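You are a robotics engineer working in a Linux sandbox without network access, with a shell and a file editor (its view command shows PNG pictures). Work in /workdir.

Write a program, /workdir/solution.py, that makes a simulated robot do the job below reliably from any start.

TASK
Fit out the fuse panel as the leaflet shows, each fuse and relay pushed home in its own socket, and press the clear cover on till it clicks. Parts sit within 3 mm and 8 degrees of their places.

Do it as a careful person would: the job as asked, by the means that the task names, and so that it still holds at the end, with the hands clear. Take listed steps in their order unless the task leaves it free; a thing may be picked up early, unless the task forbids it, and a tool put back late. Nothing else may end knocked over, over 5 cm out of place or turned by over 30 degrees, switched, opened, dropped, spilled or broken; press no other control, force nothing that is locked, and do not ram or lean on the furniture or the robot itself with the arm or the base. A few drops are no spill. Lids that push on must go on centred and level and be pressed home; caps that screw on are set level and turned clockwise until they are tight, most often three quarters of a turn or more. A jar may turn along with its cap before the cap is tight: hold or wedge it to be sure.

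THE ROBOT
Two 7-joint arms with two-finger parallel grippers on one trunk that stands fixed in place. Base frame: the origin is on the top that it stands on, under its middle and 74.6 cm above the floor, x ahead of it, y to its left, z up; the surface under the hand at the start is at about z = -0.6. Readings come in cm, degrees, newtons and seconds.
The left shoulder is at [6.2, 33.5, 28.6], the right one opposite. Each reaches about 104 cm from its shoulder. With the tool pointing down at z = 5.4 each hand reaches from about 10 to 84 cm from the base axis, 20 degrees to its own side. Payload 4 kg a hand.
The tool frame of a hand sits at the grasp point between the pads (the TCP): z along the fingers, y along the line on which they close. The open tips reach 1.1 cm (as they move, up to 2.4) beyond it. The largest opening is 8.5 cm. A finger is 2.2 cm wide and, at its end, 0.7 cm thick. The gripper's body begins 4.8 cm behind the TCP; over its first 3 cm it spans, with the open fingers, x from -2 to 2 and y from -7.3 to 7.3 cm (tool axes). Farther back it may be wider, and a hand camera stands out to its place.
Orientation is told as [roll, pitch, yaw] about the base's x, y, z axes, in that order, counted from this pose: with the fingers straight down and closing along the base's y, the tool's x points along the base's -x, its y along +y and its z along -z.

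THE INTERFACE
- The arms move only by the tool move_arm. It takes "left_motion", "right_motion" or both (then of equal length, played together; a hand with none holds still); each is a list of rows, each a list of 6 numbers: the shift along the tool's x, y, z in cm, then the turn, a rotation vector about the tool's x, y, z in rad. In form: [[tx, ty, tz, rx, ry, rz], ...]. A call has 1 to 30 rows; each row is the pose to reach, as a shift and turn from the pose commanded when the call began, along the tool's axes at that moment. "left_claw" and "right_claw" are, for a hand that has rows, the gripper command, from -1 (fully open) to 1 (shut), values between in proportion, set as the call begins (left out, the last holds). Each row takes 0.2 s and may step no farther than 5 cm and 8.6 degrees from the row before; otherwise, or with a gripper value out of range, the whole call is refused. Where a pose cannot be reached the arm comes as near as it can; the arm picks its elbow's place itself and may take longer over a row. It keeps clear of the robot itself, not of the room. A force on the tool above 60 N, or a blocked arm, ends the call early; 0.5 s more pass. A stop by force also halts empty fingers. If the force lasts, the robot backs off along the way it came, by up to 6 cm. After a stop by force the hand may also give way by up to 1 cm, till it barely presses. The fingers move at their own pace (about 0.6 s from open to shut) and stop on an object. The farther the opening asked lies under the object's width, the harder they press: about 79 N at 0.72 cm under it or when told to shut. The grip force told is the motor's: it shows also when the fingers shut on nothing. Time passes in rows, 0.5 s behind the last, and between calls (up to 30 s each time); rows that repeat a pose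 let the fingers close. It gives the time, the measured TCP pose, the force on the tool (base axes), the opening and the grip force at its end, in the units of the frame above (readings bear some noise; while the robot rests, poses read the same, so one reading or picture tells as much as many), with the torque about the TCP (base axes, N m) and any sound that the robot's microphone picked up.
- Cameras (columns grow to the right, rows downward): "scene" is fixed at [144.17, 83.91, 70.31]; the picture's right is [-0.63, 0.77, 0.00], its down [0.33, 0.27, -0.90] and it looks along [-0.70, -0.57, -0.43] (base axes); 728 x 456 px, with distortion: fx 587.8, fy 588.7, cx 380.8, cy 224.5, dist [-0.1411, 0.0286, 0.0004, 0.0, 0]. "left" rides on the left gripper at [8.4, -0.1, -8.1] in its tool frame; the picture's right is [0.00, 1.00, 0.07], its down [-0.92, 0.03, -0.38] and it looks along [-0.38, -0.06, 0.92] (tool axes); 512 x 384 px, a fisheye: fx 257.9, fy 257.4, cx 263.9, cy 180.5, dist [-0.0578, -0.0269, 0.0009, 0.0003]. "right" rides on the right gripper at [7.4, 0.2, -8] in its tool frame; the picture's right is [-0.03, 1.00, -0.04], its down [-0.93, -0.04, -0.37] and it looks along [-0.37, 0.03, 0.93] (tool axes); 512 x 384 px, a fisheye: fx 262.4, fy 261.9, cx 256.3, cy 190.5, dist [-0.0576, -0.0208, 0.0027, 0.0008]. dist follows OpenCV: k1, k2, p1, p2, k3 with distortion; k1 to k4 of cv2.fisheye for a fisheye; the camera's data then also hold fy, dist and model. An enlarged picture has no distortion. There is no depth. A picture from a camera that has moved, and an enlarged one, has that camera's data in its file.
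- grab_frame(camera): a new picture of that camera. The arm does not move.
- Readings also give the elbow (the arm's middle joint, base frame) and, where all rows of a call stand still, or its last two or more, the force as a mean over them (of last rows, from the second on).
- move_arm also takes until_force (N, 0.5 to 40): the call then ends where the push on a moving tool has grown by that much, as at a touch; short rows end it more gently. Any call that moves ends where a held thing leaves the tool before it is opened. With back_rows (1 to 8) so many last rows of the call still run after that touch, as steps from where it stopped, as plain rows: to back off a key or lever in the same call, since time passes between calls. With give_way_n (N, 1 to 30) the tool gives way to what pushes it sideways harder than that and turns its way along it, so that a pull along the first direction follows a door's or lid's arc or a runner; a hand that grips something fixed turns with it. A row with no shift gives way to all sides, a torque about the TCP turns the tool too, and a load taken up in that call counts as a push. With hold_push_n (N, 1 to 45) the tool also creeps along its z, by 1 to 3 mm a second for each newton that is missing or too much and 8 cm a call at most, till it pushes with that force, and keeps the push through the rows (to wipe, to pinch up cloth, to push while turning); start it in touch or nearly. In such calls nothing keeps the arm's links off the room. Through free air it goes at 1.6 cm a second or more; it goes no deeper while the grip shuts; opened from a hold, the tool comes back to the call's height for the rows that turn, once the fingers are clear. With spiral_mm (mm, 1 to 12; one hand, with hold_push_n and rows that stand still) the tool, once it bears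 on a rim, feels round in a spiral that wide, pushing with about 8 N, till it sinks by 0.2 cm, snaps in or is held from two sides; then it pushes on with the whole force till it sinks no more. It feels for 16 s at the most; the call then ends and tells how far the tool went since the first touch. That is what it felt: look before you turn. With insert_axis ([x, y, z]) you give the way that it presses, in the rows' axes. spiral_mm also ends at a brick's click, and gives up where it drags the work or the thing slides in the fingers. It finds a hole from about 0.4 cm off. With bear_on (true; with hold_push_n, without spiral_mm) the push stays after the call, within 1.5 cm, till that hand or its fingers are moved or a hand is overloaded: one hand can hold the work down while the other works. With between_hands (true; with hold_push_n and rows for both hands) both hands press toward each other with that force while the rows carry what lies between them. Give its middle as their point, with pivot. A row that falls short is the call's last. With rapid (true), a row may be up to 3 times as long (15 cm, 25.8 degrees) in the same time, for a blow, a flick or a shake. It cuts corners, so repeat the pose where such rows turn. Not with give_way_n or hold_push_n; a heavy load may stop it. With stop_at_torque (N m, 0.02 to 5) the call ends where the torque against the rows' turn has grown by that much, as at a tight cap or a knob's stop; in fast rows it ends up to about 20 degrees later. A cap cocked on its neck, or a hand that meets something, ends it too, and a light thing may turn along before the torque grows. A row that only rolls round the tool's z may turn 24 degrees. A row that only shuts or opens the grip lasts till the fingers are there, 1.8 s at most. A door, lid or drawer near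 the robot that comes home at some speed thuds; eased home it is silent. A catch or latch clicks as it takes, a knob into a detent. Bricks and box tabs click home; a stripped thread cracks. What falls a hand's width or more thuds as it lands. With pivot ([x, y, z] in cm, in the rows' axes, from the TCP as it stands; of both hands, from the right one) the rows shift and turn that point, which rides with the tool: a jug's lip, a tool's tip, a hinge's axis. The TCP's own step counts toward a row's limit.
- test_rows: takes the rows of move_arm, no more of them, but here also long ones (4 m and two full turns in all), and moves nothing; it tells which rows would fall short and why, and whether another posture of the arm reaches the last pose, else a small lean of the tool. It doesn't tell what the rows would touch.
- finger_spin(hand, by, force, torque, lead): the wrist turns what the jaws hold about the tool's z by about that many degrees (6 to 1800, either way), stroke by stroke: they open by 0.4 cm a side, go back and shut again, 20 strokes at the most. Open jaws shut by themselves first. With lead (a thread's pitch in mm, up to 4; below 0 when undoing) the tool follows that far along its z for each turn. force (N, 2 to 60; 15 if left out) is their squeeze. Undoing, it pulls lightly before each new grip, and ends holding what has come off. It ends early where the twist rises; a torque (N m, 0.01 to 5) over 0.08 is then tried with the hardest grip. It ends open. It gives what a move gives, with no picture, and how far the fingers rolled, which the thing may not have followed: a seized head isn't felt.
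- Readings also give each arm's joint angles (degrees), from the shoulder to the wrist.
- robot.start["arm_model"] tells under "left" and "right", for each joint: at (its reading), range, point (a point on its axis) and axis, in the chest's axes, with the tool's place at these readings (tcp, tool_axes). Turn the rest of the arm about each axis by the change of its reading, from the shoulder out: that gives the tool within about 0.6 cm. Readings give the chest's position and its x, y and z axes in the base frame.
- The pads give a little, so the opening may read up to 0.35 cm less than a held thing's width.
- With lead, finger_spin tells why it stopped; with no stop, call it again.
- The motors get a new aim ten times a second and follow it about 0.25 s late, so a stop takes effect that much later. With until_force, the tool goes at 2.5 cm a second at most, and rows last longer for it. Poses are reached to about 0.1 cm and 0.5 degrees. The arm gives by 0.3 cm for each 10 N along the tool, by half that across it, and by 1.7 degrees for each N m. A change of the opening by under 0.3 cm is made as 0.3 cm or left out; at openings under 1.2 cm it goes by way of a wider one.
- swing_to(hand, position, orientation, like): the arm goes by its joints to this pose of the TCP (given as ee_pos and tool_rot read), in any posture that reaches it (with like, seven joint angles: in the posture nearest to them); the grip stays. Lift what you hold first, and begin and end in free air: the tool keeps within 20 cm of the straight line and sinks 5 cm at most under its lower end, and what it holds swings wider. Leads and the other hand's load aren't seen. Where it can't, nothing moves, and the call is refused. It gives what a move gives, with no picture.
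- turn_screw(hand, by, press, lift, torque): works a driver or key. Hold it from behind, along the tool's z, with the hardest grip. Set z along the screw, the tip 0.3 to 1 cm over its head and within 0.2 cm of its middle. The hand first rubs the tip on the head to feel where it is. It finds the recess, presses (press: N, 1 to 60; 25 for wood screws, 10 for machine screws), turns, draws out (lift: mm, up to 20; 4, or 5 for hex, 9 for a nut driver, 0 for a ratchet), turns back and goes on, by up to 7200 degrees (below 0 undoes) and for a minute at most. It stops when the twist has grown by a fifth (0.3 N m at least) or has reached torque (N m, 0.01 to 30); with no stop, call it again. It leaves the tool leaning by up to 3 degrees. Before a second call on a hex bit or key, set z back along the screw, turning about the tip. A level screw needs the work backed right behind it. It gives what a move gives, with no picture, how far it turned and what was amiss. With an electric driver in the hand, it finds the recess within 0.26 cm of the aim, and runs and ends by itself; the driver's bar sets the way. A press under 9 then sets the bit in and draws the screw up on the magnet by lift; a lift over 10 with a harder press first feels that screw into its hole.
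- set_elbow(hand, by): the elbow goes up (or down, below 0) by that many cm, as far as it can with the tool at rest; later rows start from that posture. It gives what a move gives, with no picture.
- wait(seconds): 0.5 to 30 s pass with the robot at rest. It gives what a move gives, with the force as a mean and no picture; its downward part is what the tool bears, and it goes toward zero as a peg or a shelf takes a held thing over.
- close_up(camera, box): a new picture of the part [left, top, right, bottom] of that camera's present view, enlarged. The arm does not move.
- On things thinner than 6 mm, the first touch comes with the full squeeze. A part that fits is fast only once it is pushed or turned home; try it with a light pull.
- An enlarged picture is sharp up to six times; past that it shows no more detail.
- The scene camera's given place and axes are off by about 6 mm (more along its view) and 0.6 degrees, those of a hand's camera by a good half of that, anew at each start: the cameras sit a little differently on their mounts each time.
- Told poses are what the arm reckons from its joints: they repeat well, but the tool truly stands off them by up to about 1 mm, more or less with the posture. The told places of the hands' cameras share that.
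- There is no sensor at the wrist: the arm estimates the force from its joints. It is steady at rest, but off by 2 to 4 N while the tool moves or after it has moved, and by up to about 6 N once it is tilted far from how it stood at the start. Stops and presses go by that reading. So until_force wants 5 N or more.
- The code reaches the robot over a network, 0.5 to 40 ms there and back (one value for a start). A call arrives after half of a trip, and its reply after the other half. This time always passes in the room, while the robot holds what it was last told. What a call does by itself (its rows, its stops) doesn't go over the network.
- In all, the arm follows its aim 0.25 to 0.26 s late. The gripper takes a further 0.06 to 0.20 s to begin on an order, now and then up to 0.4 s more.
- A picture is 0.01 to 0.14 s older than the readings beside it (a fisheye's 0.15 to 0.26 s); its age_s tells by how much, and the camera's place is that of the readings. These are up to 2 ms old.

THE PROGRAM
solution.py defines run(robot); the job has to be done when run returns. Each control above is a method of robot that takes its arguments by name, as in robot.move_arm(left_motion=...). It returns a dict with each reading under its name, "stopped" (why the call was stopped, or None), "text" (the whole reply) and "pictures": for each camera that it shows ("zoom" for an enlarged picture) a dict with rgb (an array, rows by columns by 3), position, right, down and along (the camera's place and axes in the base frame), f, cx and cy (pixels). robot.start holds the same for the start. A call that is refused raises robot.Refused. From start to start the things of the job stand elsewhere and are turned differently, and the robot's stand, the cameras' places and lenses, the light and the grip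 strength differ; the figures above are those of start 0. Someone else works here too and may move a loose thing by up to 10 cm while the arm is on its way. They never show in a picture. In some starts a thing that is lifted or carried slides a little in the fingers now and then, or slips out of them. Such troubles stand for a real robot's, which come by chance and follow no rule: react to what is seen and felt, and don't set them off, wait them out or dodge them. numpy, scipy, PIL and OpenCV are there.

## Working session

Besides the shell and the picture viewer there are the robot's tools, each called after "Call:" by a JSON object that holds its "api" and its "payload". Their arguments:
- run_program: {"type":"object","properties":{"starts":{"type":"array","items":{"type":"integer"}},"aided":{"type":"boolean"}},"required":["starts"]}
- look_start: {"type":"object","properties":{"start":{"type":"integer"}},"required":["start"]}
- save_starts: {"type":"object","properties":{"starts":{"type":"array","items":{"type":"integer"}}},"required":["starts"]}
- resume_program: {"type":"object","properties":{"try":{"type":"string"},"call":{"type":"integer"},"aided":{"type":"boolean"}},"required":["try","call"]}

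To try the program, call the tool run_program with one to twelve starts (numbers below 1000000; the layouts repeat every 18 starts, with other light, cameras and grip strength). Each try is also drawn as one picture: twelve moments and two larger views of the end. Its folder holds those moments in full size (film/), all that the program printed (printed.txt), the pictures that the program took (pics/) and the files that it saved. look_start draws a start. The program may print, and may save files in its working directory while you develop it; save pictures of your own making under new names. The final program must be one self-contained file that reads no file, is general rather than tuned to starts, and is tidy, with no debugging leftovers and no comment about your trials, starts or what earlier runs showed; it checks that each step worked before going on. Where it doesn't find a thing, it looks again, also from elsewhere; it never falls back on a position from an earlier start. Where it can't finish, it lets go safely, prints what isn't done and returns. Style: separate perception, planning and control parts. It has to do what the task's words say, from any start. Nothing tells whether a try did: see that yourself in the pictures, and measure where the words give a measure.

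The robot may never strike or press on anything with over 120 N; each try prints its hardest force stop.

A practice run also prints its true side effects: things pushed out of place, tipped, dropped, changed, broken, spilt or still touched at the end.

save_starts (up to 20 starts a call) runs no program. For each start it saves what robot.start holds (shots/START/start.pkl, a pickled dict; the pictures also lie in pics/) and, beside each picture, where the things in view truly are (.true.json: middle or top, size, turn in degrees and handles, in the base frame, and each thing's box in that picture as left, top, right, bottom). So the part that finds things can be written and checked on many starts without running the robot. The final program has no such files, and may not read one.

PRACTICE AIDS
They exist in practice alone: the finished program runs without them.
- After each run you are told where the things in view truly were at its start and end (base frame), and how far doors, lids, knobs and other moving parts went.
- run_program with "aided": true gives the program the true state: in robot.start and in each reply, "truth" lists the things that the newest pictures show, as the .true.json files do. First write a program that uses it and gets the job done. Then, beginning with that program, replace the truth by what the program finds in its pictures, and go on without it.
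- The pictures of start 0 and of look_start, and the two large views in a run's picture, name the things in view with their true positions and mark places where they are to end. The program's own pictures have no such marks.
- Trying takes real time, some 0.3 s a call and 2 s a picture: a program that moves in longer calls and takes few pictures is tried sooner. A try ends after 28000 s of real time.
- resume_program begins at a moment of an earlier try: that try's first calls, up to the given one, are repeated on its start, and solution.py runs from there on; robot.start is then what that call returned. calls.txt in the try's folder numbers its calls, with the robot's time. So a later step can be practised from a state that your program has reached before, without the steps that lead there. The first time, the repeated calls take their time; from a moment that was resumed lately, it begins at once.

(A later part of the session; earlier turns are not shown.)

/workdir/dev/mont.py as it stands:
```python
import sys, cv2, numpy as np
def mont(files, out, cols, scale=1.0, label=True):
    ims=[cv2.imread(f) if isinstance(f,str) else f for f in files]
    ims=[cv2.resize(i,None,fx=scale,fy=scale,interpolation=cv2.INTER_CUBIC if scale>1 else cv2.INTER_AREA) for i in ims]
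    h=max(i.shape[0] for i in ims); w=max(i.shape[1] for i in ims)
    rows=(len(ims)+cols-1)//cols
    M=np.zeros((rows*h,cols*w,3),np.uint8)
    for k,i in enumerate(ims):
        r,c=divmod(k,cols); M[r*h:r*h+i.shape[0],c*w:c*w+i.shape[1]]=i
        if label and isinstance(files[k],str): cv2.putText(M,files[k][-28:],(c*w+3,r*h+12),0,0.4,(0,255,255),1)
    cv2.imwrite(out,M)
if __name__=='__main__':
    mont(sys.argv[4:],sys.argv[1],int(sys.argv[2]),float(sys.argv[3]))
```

View /workdir/pics/m1.png

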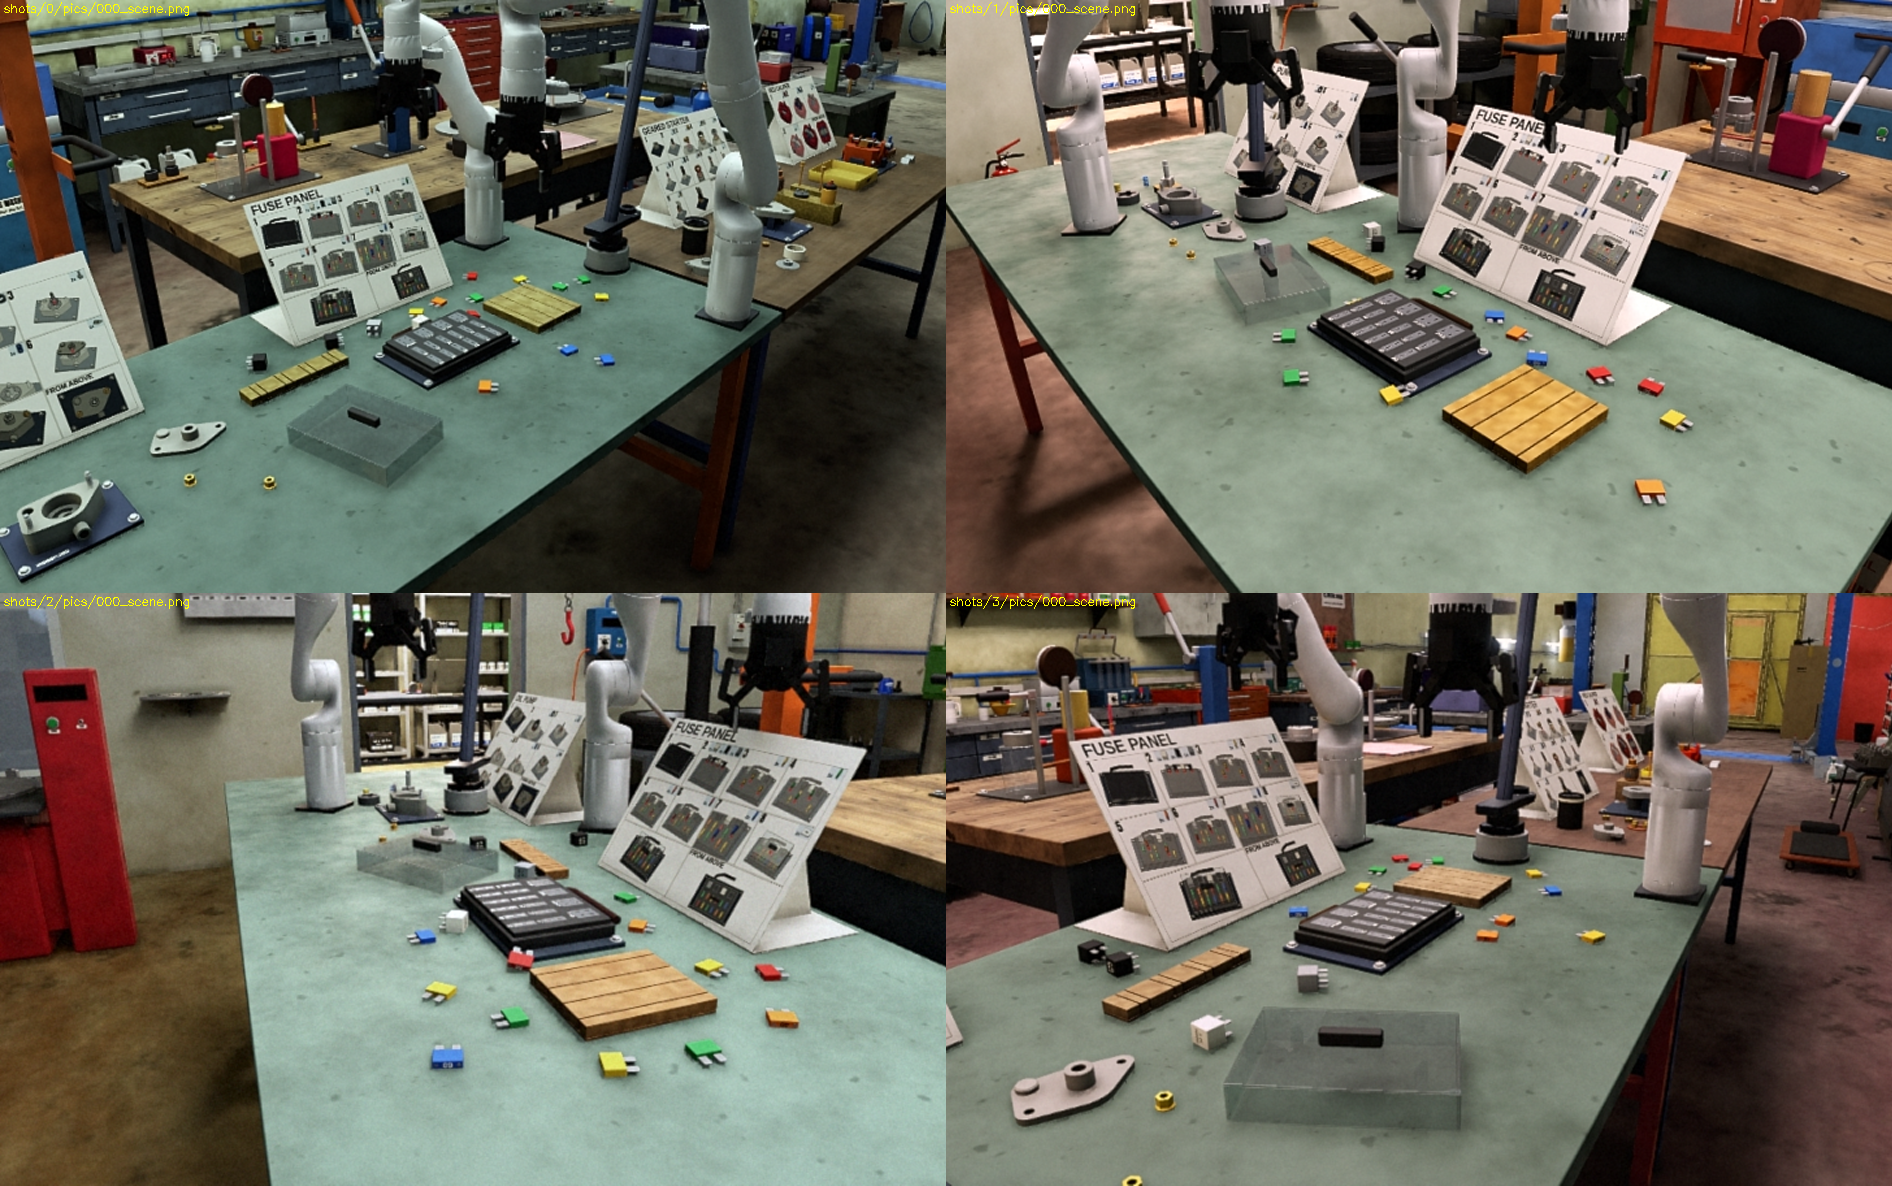

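View /workdir/pics/m2.png

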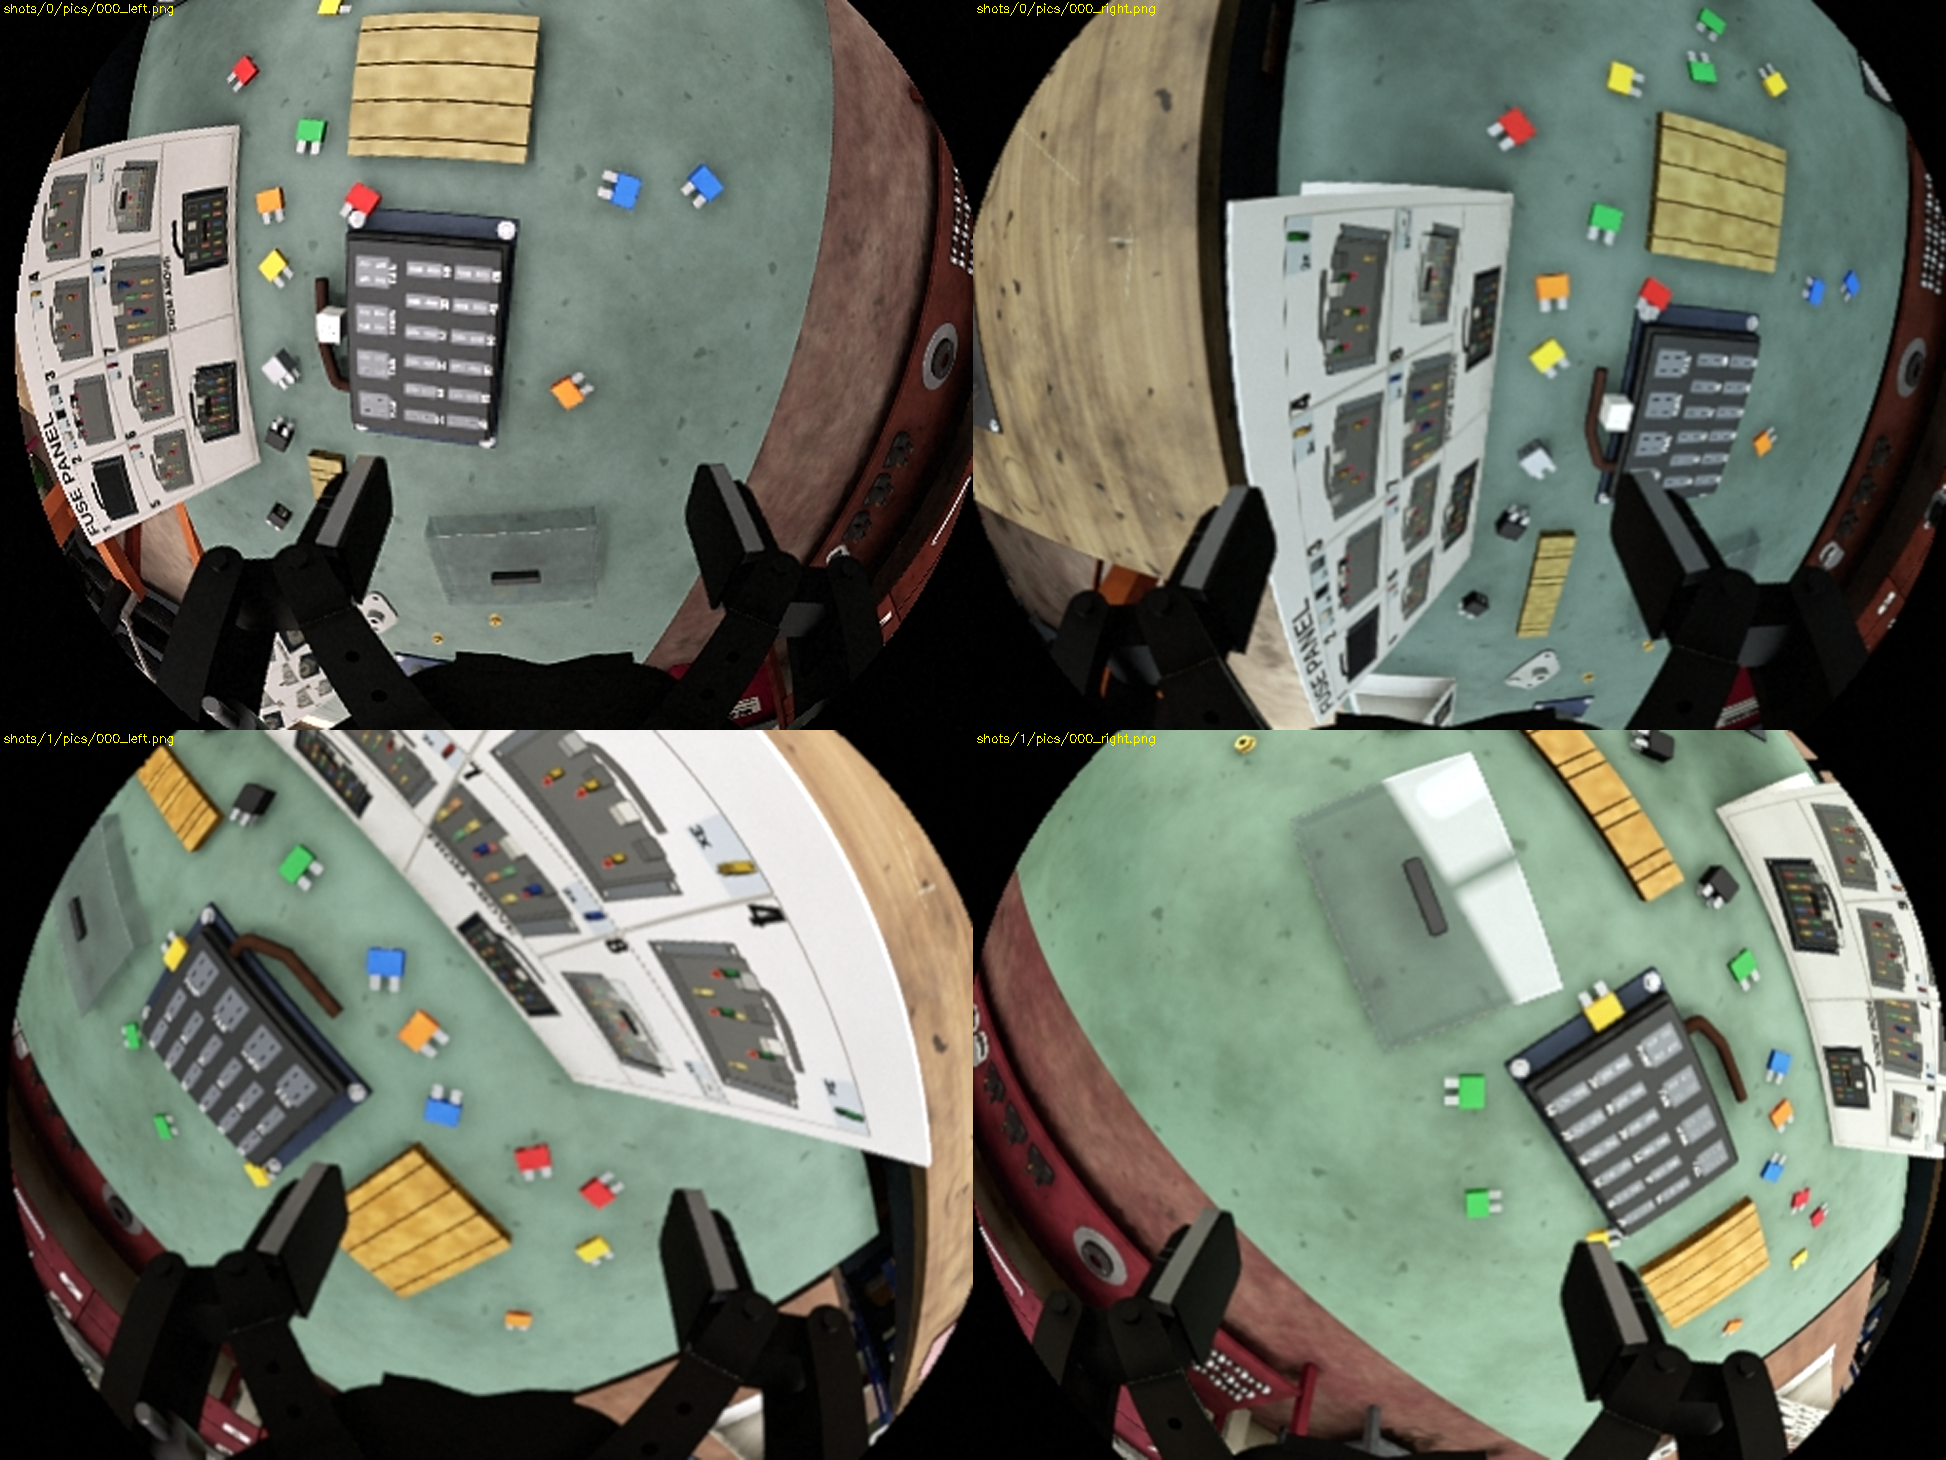

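```bash
cd /workdir; cat > dev/base.py <<'E'
import numpy as np, cv2, pickle
from scipy.spatial.transform import Rotation as Rot
DOWN = np.diag([-1.0, 1.0, -1.0])
def rpy_to_R(rpy): return Rot.from_euler('xyz', rpy, degrees=True).as_matrix() @ DOWN
def R_to_rpy(R): return Rot.from_matrix(R @ DOWN.T).as_euler('xyz', degrees=True)
class Arm:
    def __init__(s, robot, side):
        s.r, s.side = robot, side
        s.take(robot.start); s.p, s.R = s.mp.copy(), s.mR.copy()
    def take(s, rep):
        s.rep = rep
        s.mp = np.array(rep[s.side+'_ee_pos']); s.mR = rpy_to_R(rep[s.side+'_tool_rot'])
    def rows(s, p, R, step=4.0, ang=7.5):
        d = s.R.T @ (np.array(p, float) - s.p); rv = Rot.from_matrix(s.R.T @ R).as_rotvec()
        n = max(1, int(np.ceil(np.linalg.norm(d)/step)), int(np.ceil(np.degrees(np.linalg.norm(rv))/ang)))
        return [list(map(float, np.r_[d, rv]*(k+1)/n)) for k in range(n)]
    def go(s, p, R=None, claw=None, step=4.0, hold=0, **kw):
        R = s.R if R is None else R
        rows = s.rows(p, R, step); rows += [rows[-1]]*hold
        a = {s.side+'_motion': rows}
        if claw is not None: a[s.side+'_claw'] = claw
        rep = s.r.move_arm(**a, **kw); s.take(rep)
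        s.p, s.R = np.array(p, float), R
        if rep['stopped']: s.p, s.R = s.mp.copy(), s.mR.copy()
        return rep
def dump(name, pic):
    pickle.dump(pic, open(name+'.pkl','wb'))
E
cat > dev/e1.py <<'E'
def run(robot):
    r = robot.close_up(camera='scene', box=[180,120,360,275]); print(r['text']); print({k:v for k,v in r['pictures']['zoom'].items() if k!='rgb'}, r['pictures']['zoom']['rgb'].shape)
    L = Arm(robot,'left'); Rr = Arm(robot,'right')
    r = Rr.go([25,-40,40]); print(r['text'], r.keys(), r['pictures'].keys())
    # look at the leaflet
    r = L.go([56,-2,20], rpy_to_R([0,-40,-90])); print(r['text'], r['pictures'].keys())
    r = robot.grab_frame(camera='left'); print(r['text'])
    for box in ([100,30,260,150],[250,30,410,150],[100,130,260,250],[250,130,410,250]):
        r = robot.close_up(camera='left', box=box); print(r['pictures']['zoom']['rgb'].shape, r['pictures']['zoom']['f'])
    r = L.go([51,-5,12], rpy_to_R([0,22,-90])); print(r['text'])
    r = robot.grab_frame(camera='left')
    r = robot.close_up(camera='left', box=[136,90,392,282]); dump('panel', r['pictures']['zoom'])
    r = robot.close_up(camera='left', box=[200,150,300,225])
E
cat dev/base.py dev/e1.py > solution.py
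```

```text
(no output)
```

Call:
{"api": "run_program", "payload": {"starts": [0], "aided": true}}

```text
start 0: the program ran to its end; ended at 7 s after 12 calls; force stops 0; side effects: none; picture: runs/002_start0/film.png
truly, at the start (base frame, cm): fifty amp blade fuse middle [41.0, -7.1, 0.4], turned 175.0 degrees; twenty amp blade fuse middle [46.9, -16.7, -0.2], turned 38.0 degrees; thirty amp blade fuse middle [34.1, -12.1, -0.2], turned 167.0 degrees; sixty amp blade fuse middle [38.8, 23.2, -0.2], turned 137.0 degrees; forty amp blade fuse middle [58.9, 12.5, -0.2], turned 127.0 degrees; twenty amp blade fuse middle [16.0, 8.4, -0.2], turned -143.0 degrees; thirty amp blade fuse middle [17.1, -1.4, -0.2], turned -173.0 degrees; forty amp blade fuse middle [40.5, -16.8, -0.2], turned 6.0 degrees; twenty amp blade fuse middle [20.2, -9.7, -0.2], turned 76.0 degrees; fifty amp blade fuse middle [25.8, -20.5, -0.2], turned -54.0 degrees; thirty amp blade fuse middle [11.6, 0.5, -0.2], turned -28.0 degrees; sixty amp blade fuse middle [39.6, 15.6, -0.2], turned -105.0 degrees; pump relay middle [57.7, -17.6, 0.5], turned 36.0 degrees; fan relay middle [80.4, -24.5, 0.5], turned -41.0 degrees; horn relay middle [52.0, -10.2, 1.1], turned -96.0 degrees; fan relay middle [65.9, -19.9, 0.5], turned 150.0 degrees
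truly, at the end (base frame, cm): fifty amp blade fuse middle [41.0, -7.1, 0.4], turned 175.0 degrees; twenty amp blade fuse middle [46.9, -16.7, -0.2], turned 38.0 degrees; thirty amp blade fuse middle [34.1, -12.1, -0.2], turned 167.0 degrees; sixty amp blade fuse middle [38.8, 23.2, -0.2], turned 137.0 degrees; forty amp blade fuse middle [58.9, 12.5, -0.2], turned 127.0 degrees; twenty amp blade fuse middle [16.0, 8.4, -0.2], turned -143.0 degrees; thirty amp blade fuse middle [17.1, -1.4, -0.2], turned -173.0 degrees; forty amp blade fuse middle [40.5, -16.8, -0.2], turned 6.0 degrees; twenty amp blade fuse middle [20.2, -9.7, -0.2], turned 76.0 degrees; fifty amp blade fuse middle [25.8, -20.5, -0.2], turned -54.0 degrees; thirty amp blade fuse middle [11.6, 0.5, -0.2], turned -28.0 degrees; sixty amp blade fuse middle [39.6, 15.6, -0.2], turned -105.0 degrees; pump relay middle [57.7, -17.6, 0.5], turned 36.0 degrees; fan relay middle [80.4, -24.5, 0.5], turned -41.0 degrees; horn relay middle [52.0, -10.2, 1.1], turned -96.0 degrees; fan relay middle [65.9, -19.9, 0.5], turned 150.0 degrees
.2, 27.0, 109.9, 135.6]
right_elbow: [4.31, -61.2, 59.79]
right joints allow a turn about the tool's z of: [360.0, -50.0]
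chest position: [-0.0, 0.0, 28.58]
chest axes: [[1.0, 0.0, 0.0], [0.0, 1.0, 0.0], [0.0, 0.0, 1.0]] dict_keys(['stopped', 'text', 'time', 'left_ee_pos', 'left_tool_rot', 'left_force', 'left_moment', 'left_opening', 'left_finger_force', 'left_joint angles', 'left_elbow', 'right_ee_pos', 'right_tool_rot', 'right_force', 'right_moment', 'right_opening', 'right_finger_force', 'right_joint angles', 'right_elbow', "right joints allow a turn about the tool's z of", 'chest position', 'chest axes', 'truth', 'pictures']) dict_keys([])
time: 5.2
left_ee_pos: [54.41, -0.32, 21.74]
left_tool_rot: [-5.5, -34.3, -73.2]
left_force: [-2.1, -1.2, 0.6]
left_moment: [0.17, -0.19, 0.19]
left_opening: 8.51
left_finger_force: 0.0
left_joint angles: [-9.1, 92.1, -127.7, 89.3, 90.7, 93.0, 175.5]
left_elbow: [47.3, 41.22, 27.51]
left hand out of reach, approached as far as the arm can: row 12 (row 12: joint 7 at its end (1 is at the shoulder); short by 1.5 cm and 8.0 degrees)
right_ee_pos: [24.95, -40.02, 39.97]
right_tool_rot: [0.0, 0.0, 0.1]
right_force: [-0.1, 0.5, 1.2]
right_moment: [-0.02, 0.29, 0.12]
right_opening: 8.51
right_finger_force: 0.0
right_joint angles: [85.3, -42.4, 39.1, 103.1, 27.0, 110.0, 135.7]
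right_elbow: [4.39, -61.12, 59.9]
left joints allow a turn about the tool's z of: [0.0, -350.0]
chest position: [-0.0, 0.0, 28.58]
chest axes: [[1.0, 0.0, 0.0], [0.0, 1.0, 0.0], [0.0, 0.0, 1.0]] dict_keys([])
taken
(512, 512, 3) 529.9
(512, 512, 3) 583.1
(512, 512, 3) 650.8
(512, 512, 3) 695.7
time: 6.6
left_ee_pos: [52.53, -1.44, 18.84]
left_tool_rot: [-4.6, -11.8, -74.7]
left_force: [-0.2, -1.0, -0.4]
left_moment: [0.19, 0.06, 0.03]
left_opening: 8.51
left_finger_force: 0.1
left_joint angles: [4.2, 85.6, -121.0, 74.2, 90.4, 108.8, 175.0]
left_elbow: [47.9, 31.4, 32.3]
left hand out of reach, approached as far as the arm can: row 4 (row 4: joint 7 at its end (1 is at the shoulder); short by 0.8 cm and 5.0 degrees)
right_ee_pos: [24.95, -40.01, 39.97]
right_tool_rot: [0.0, 0.0, 0.1]
right_force: [0.0, 0.6, 1.0]
right_moment: [-0.03, 0.29, 0.11]
right_opening: 8.51
right_finger_force: 0.2
right_joint angles: [85.3, -42.4, 39.1, 103.1, 27.0, 110.0, 135.7]
right_elbow: [4.41, -61.0, 59.91]
left joints allow a turn about the tool's z of: [0.0, -350.0]
chest position: [-0.0, 0.0, 28.58]
chest axes: [[1.0, -0.0001, 0.0], [0.0001, 1.0, 0.0], [0.0, 0.0, 1.0]]
```

```bash
cd /workdir; ls -R runs/002_start0; cat runs/002_start0/calls.txt | cut -c1-200; head -5 runs/002_start0/printed.txt;  python3 dev/mont.py pics/m1.png 3 1.2 runs/002_start0/pics/*[1-9]_*.png
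```

```text
runs/002_start0:
calls.txt
film
film.png
panel.pkl
pics
printed.txt
solution.py

runs/002_start0/film:
00_0s.png
01_0s.png
02_0s.png
03_5s.png
04_5s.png
05_5s.png
06_5s.png
07_5s.png
08_5s.png
09_7s.png
10_7s.png
11_7s.png

runs/002_start0/pics:
000_left.json
000_left.png
000_right.json
000_right.png
000_scene.json
000_scene.png
001_zoom.json
001_zoom.png
005_left.json
005_left.png
006_zoom.json
006_zoom.png
007_zoom.json
007_zoom.png
008_zoom.json
008_zoom.png
009_zoom.json
009_zoom.png
011_left.json
011_left.png
012_zoom.json
012_zoom.png
013_zoom.json
013_zoom.png
1 0.0 s close_up
2 1.6 s move_arm
3 5.2 s move_arm
4 5.2 s grab_frame
5 5.2 s close_up
6 5.2 s close_up
7 5.3 s close_up
8 5.3 s close_up
9 6.6 s move_arm
10 6.6 s grab_frame
11 6.6 s close_up
12 6.6 s close_up
2.87 times; it has an f, cx and cy of its own
{'position': array([144.17,  83.91,  70.31]), 'right': array([-0.6346,  0.7728,  0.    ]), 'down': array([ 0.3337,  0.274 , -0.902 ]), 'along': array([-0.6971, -0.5724, -0.4318]), 'f': 1687.9, 'cx': 688.2, 'cy': 306.0, 'age_s': 0.039} (453, 728, 3)
time: 1.6
left_ee_pos: [45.14, 8.58, 32.51]
left_tool_rot: [0.0, 0.0, 0.0]
```

View /workdir/pics/m1.png

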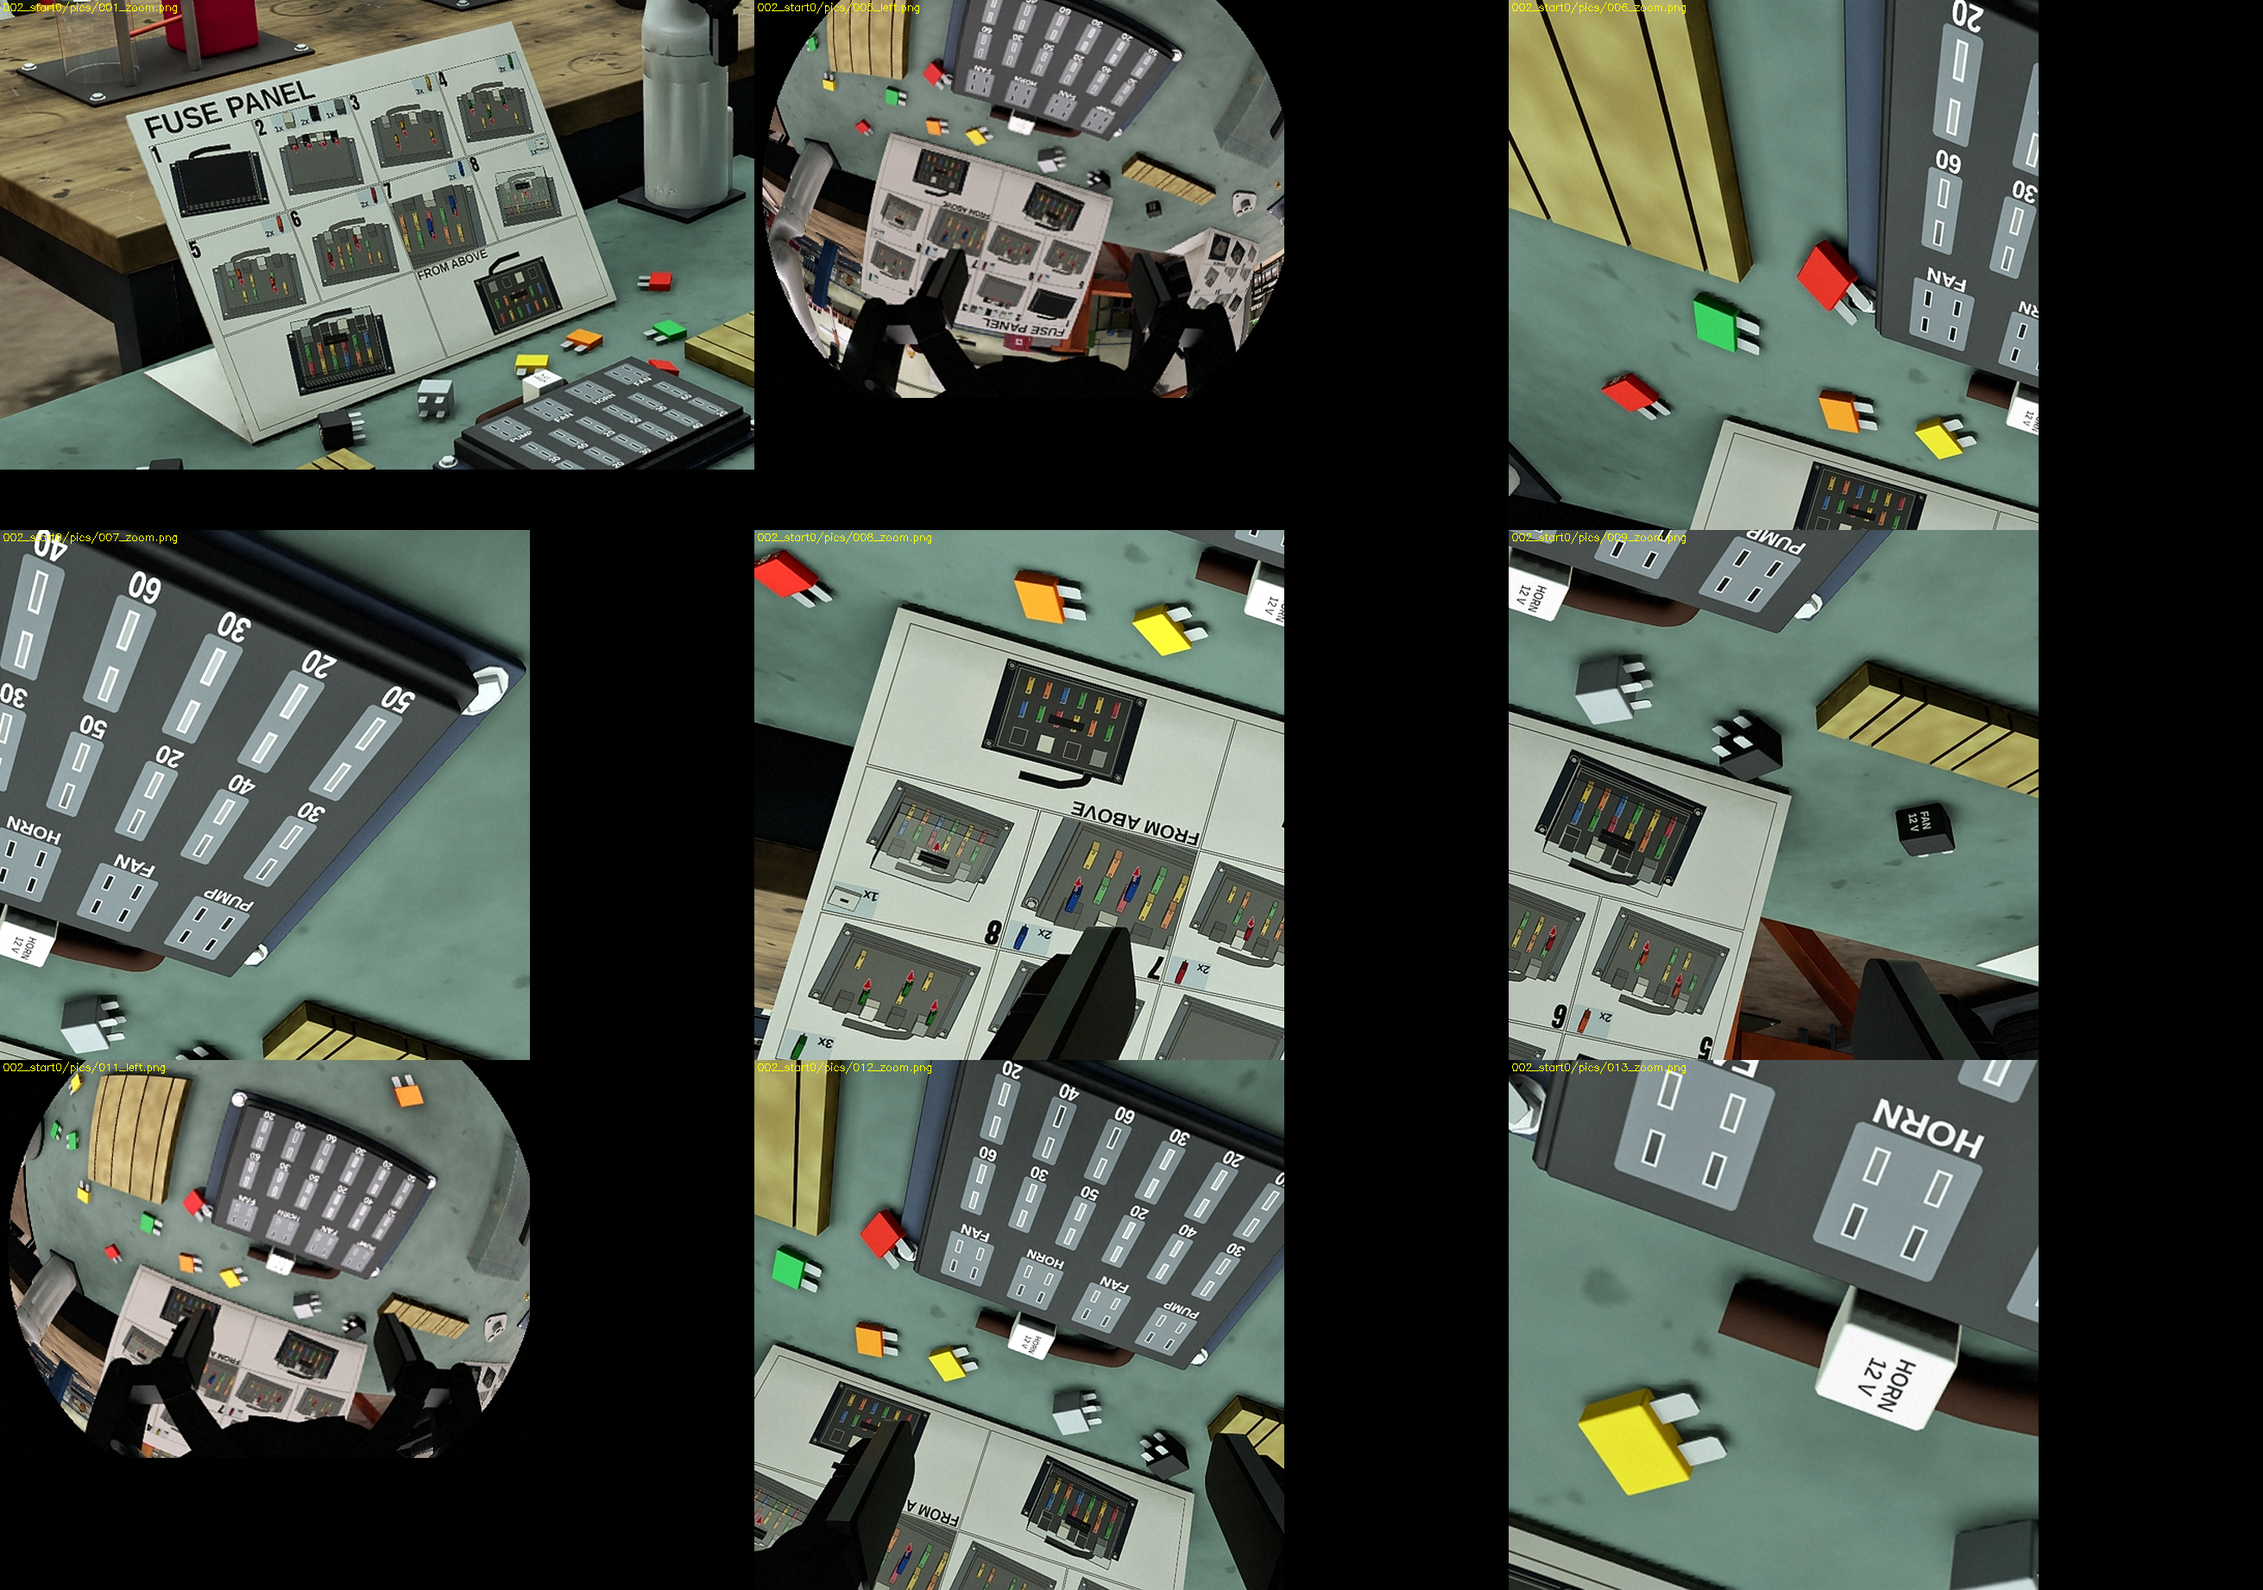

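View /workdir/runs/002_start0/film.png

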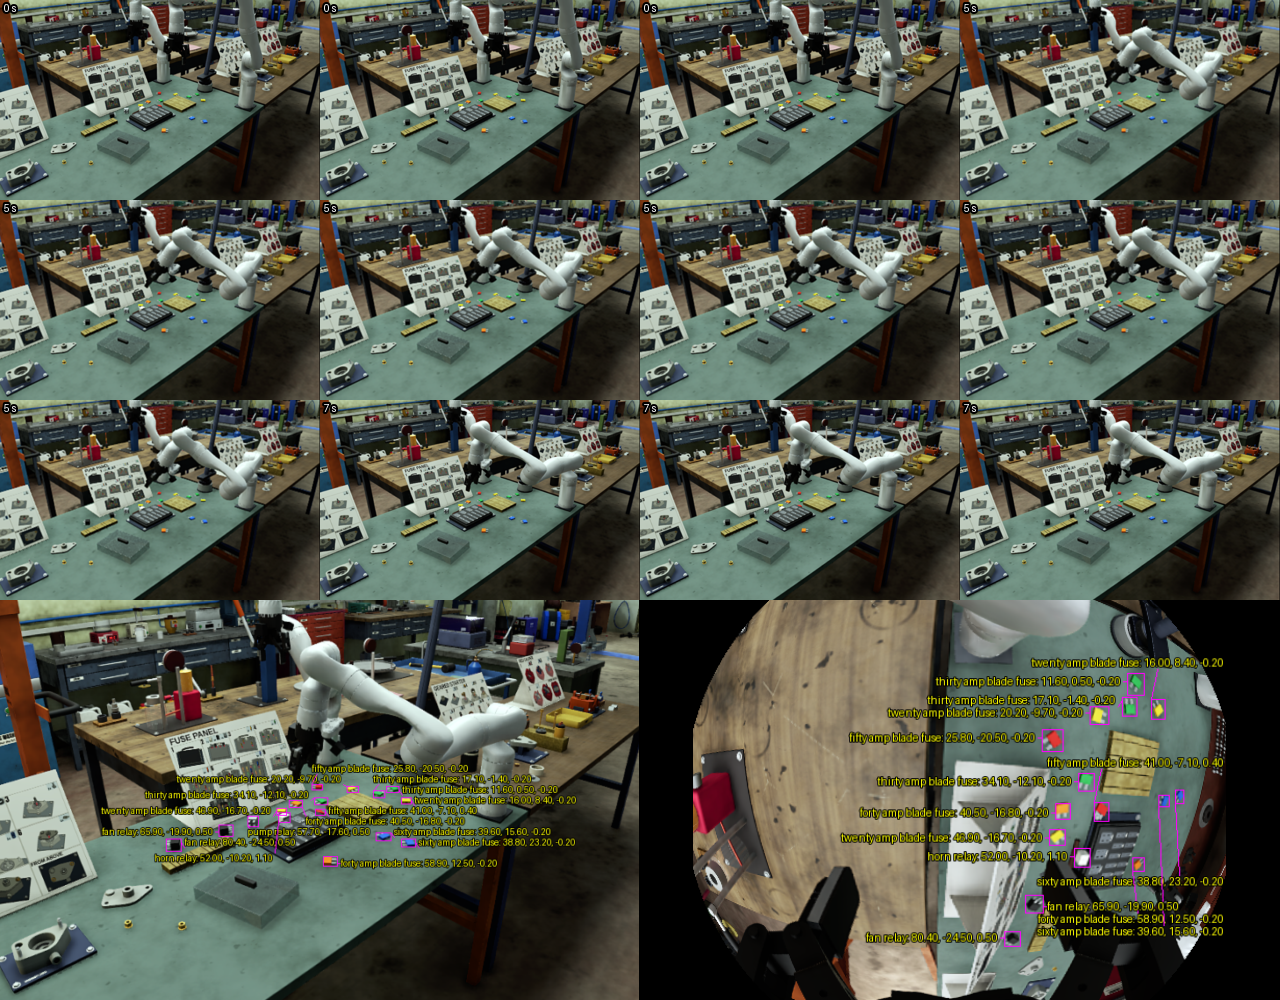

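```bash
cd /workdir; python3 dev/mont.py pics/m1.png 3 0.9 shots/{4,5,6,7,8,9,10,11,12,13,14,15,16,17}/pics/000_scene.png; cat runs/002_start0/pics/013_zoom.json runs/002_start0/pics/011_left.json; which gcc g++ cc; python3 --version; python3 -c "import numba" ; python3 -c "import matplotlib; print('mpl')"; python3 -c "import sklearn"; fc-list | head
```

```text
{"position": [50.4, 8.08, 24.89], "right": [0.9623, 0.2317, -0.142], "down": [0.271, -0.7833, 0.5595], "along": [0.0185, -0.5769, -0.8166], "f": 1279.6, "cx": 329.1, "cy": 219.0, "age_s": 0.205}{"position": [50.4, 8.08, 24.89], "right": [0.9623, 0.2317, -0.142], "down": [0.2711, -0.7834, 0.5594], "along": [0.0184, -0.5768, -0.8167], "f": 257.9, "cx": 263.9, "cy": 180.5, "fy": 257.4, "dist": [-0.0578, -0.0269, 0.0009, 0.0003], "model": "fisheye", "age_s": 0.185}Python 3.13.15which: no gcc in (/usr/local/sbin:/usr/local/bin:/usr/sbin:/usr/bin:/sbin:/bin)
which: no g++ in (/usr/local/sbin:/usr/local/bin:/usr/sbin:/usr/bin:/sbin:/bin)
which: no cc in (/usr/local/sbin:/usr/local/bin:/usr/sbin:/usr/bin:/sbin:/bin)
Traceback (most recent call last):
  File "<string>", line 1, in <module>
    import numba
ModuleNotFoundError: No module named 'numba'
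Traceback (most recent call last):
  File "<string>", line 1, in <module>
    import matplotlib; print('mpl')
    ^^^^^^^^^^^^^^^^^
ModuleNotFoundError: No module named 'matplotlib'
Traceback (most recent call last):
  File "<string>", line 1, in <module>
    import sklearn
ModuleNotFoundError: No module named 'sklearn'
bash: fc-list: command not found
```

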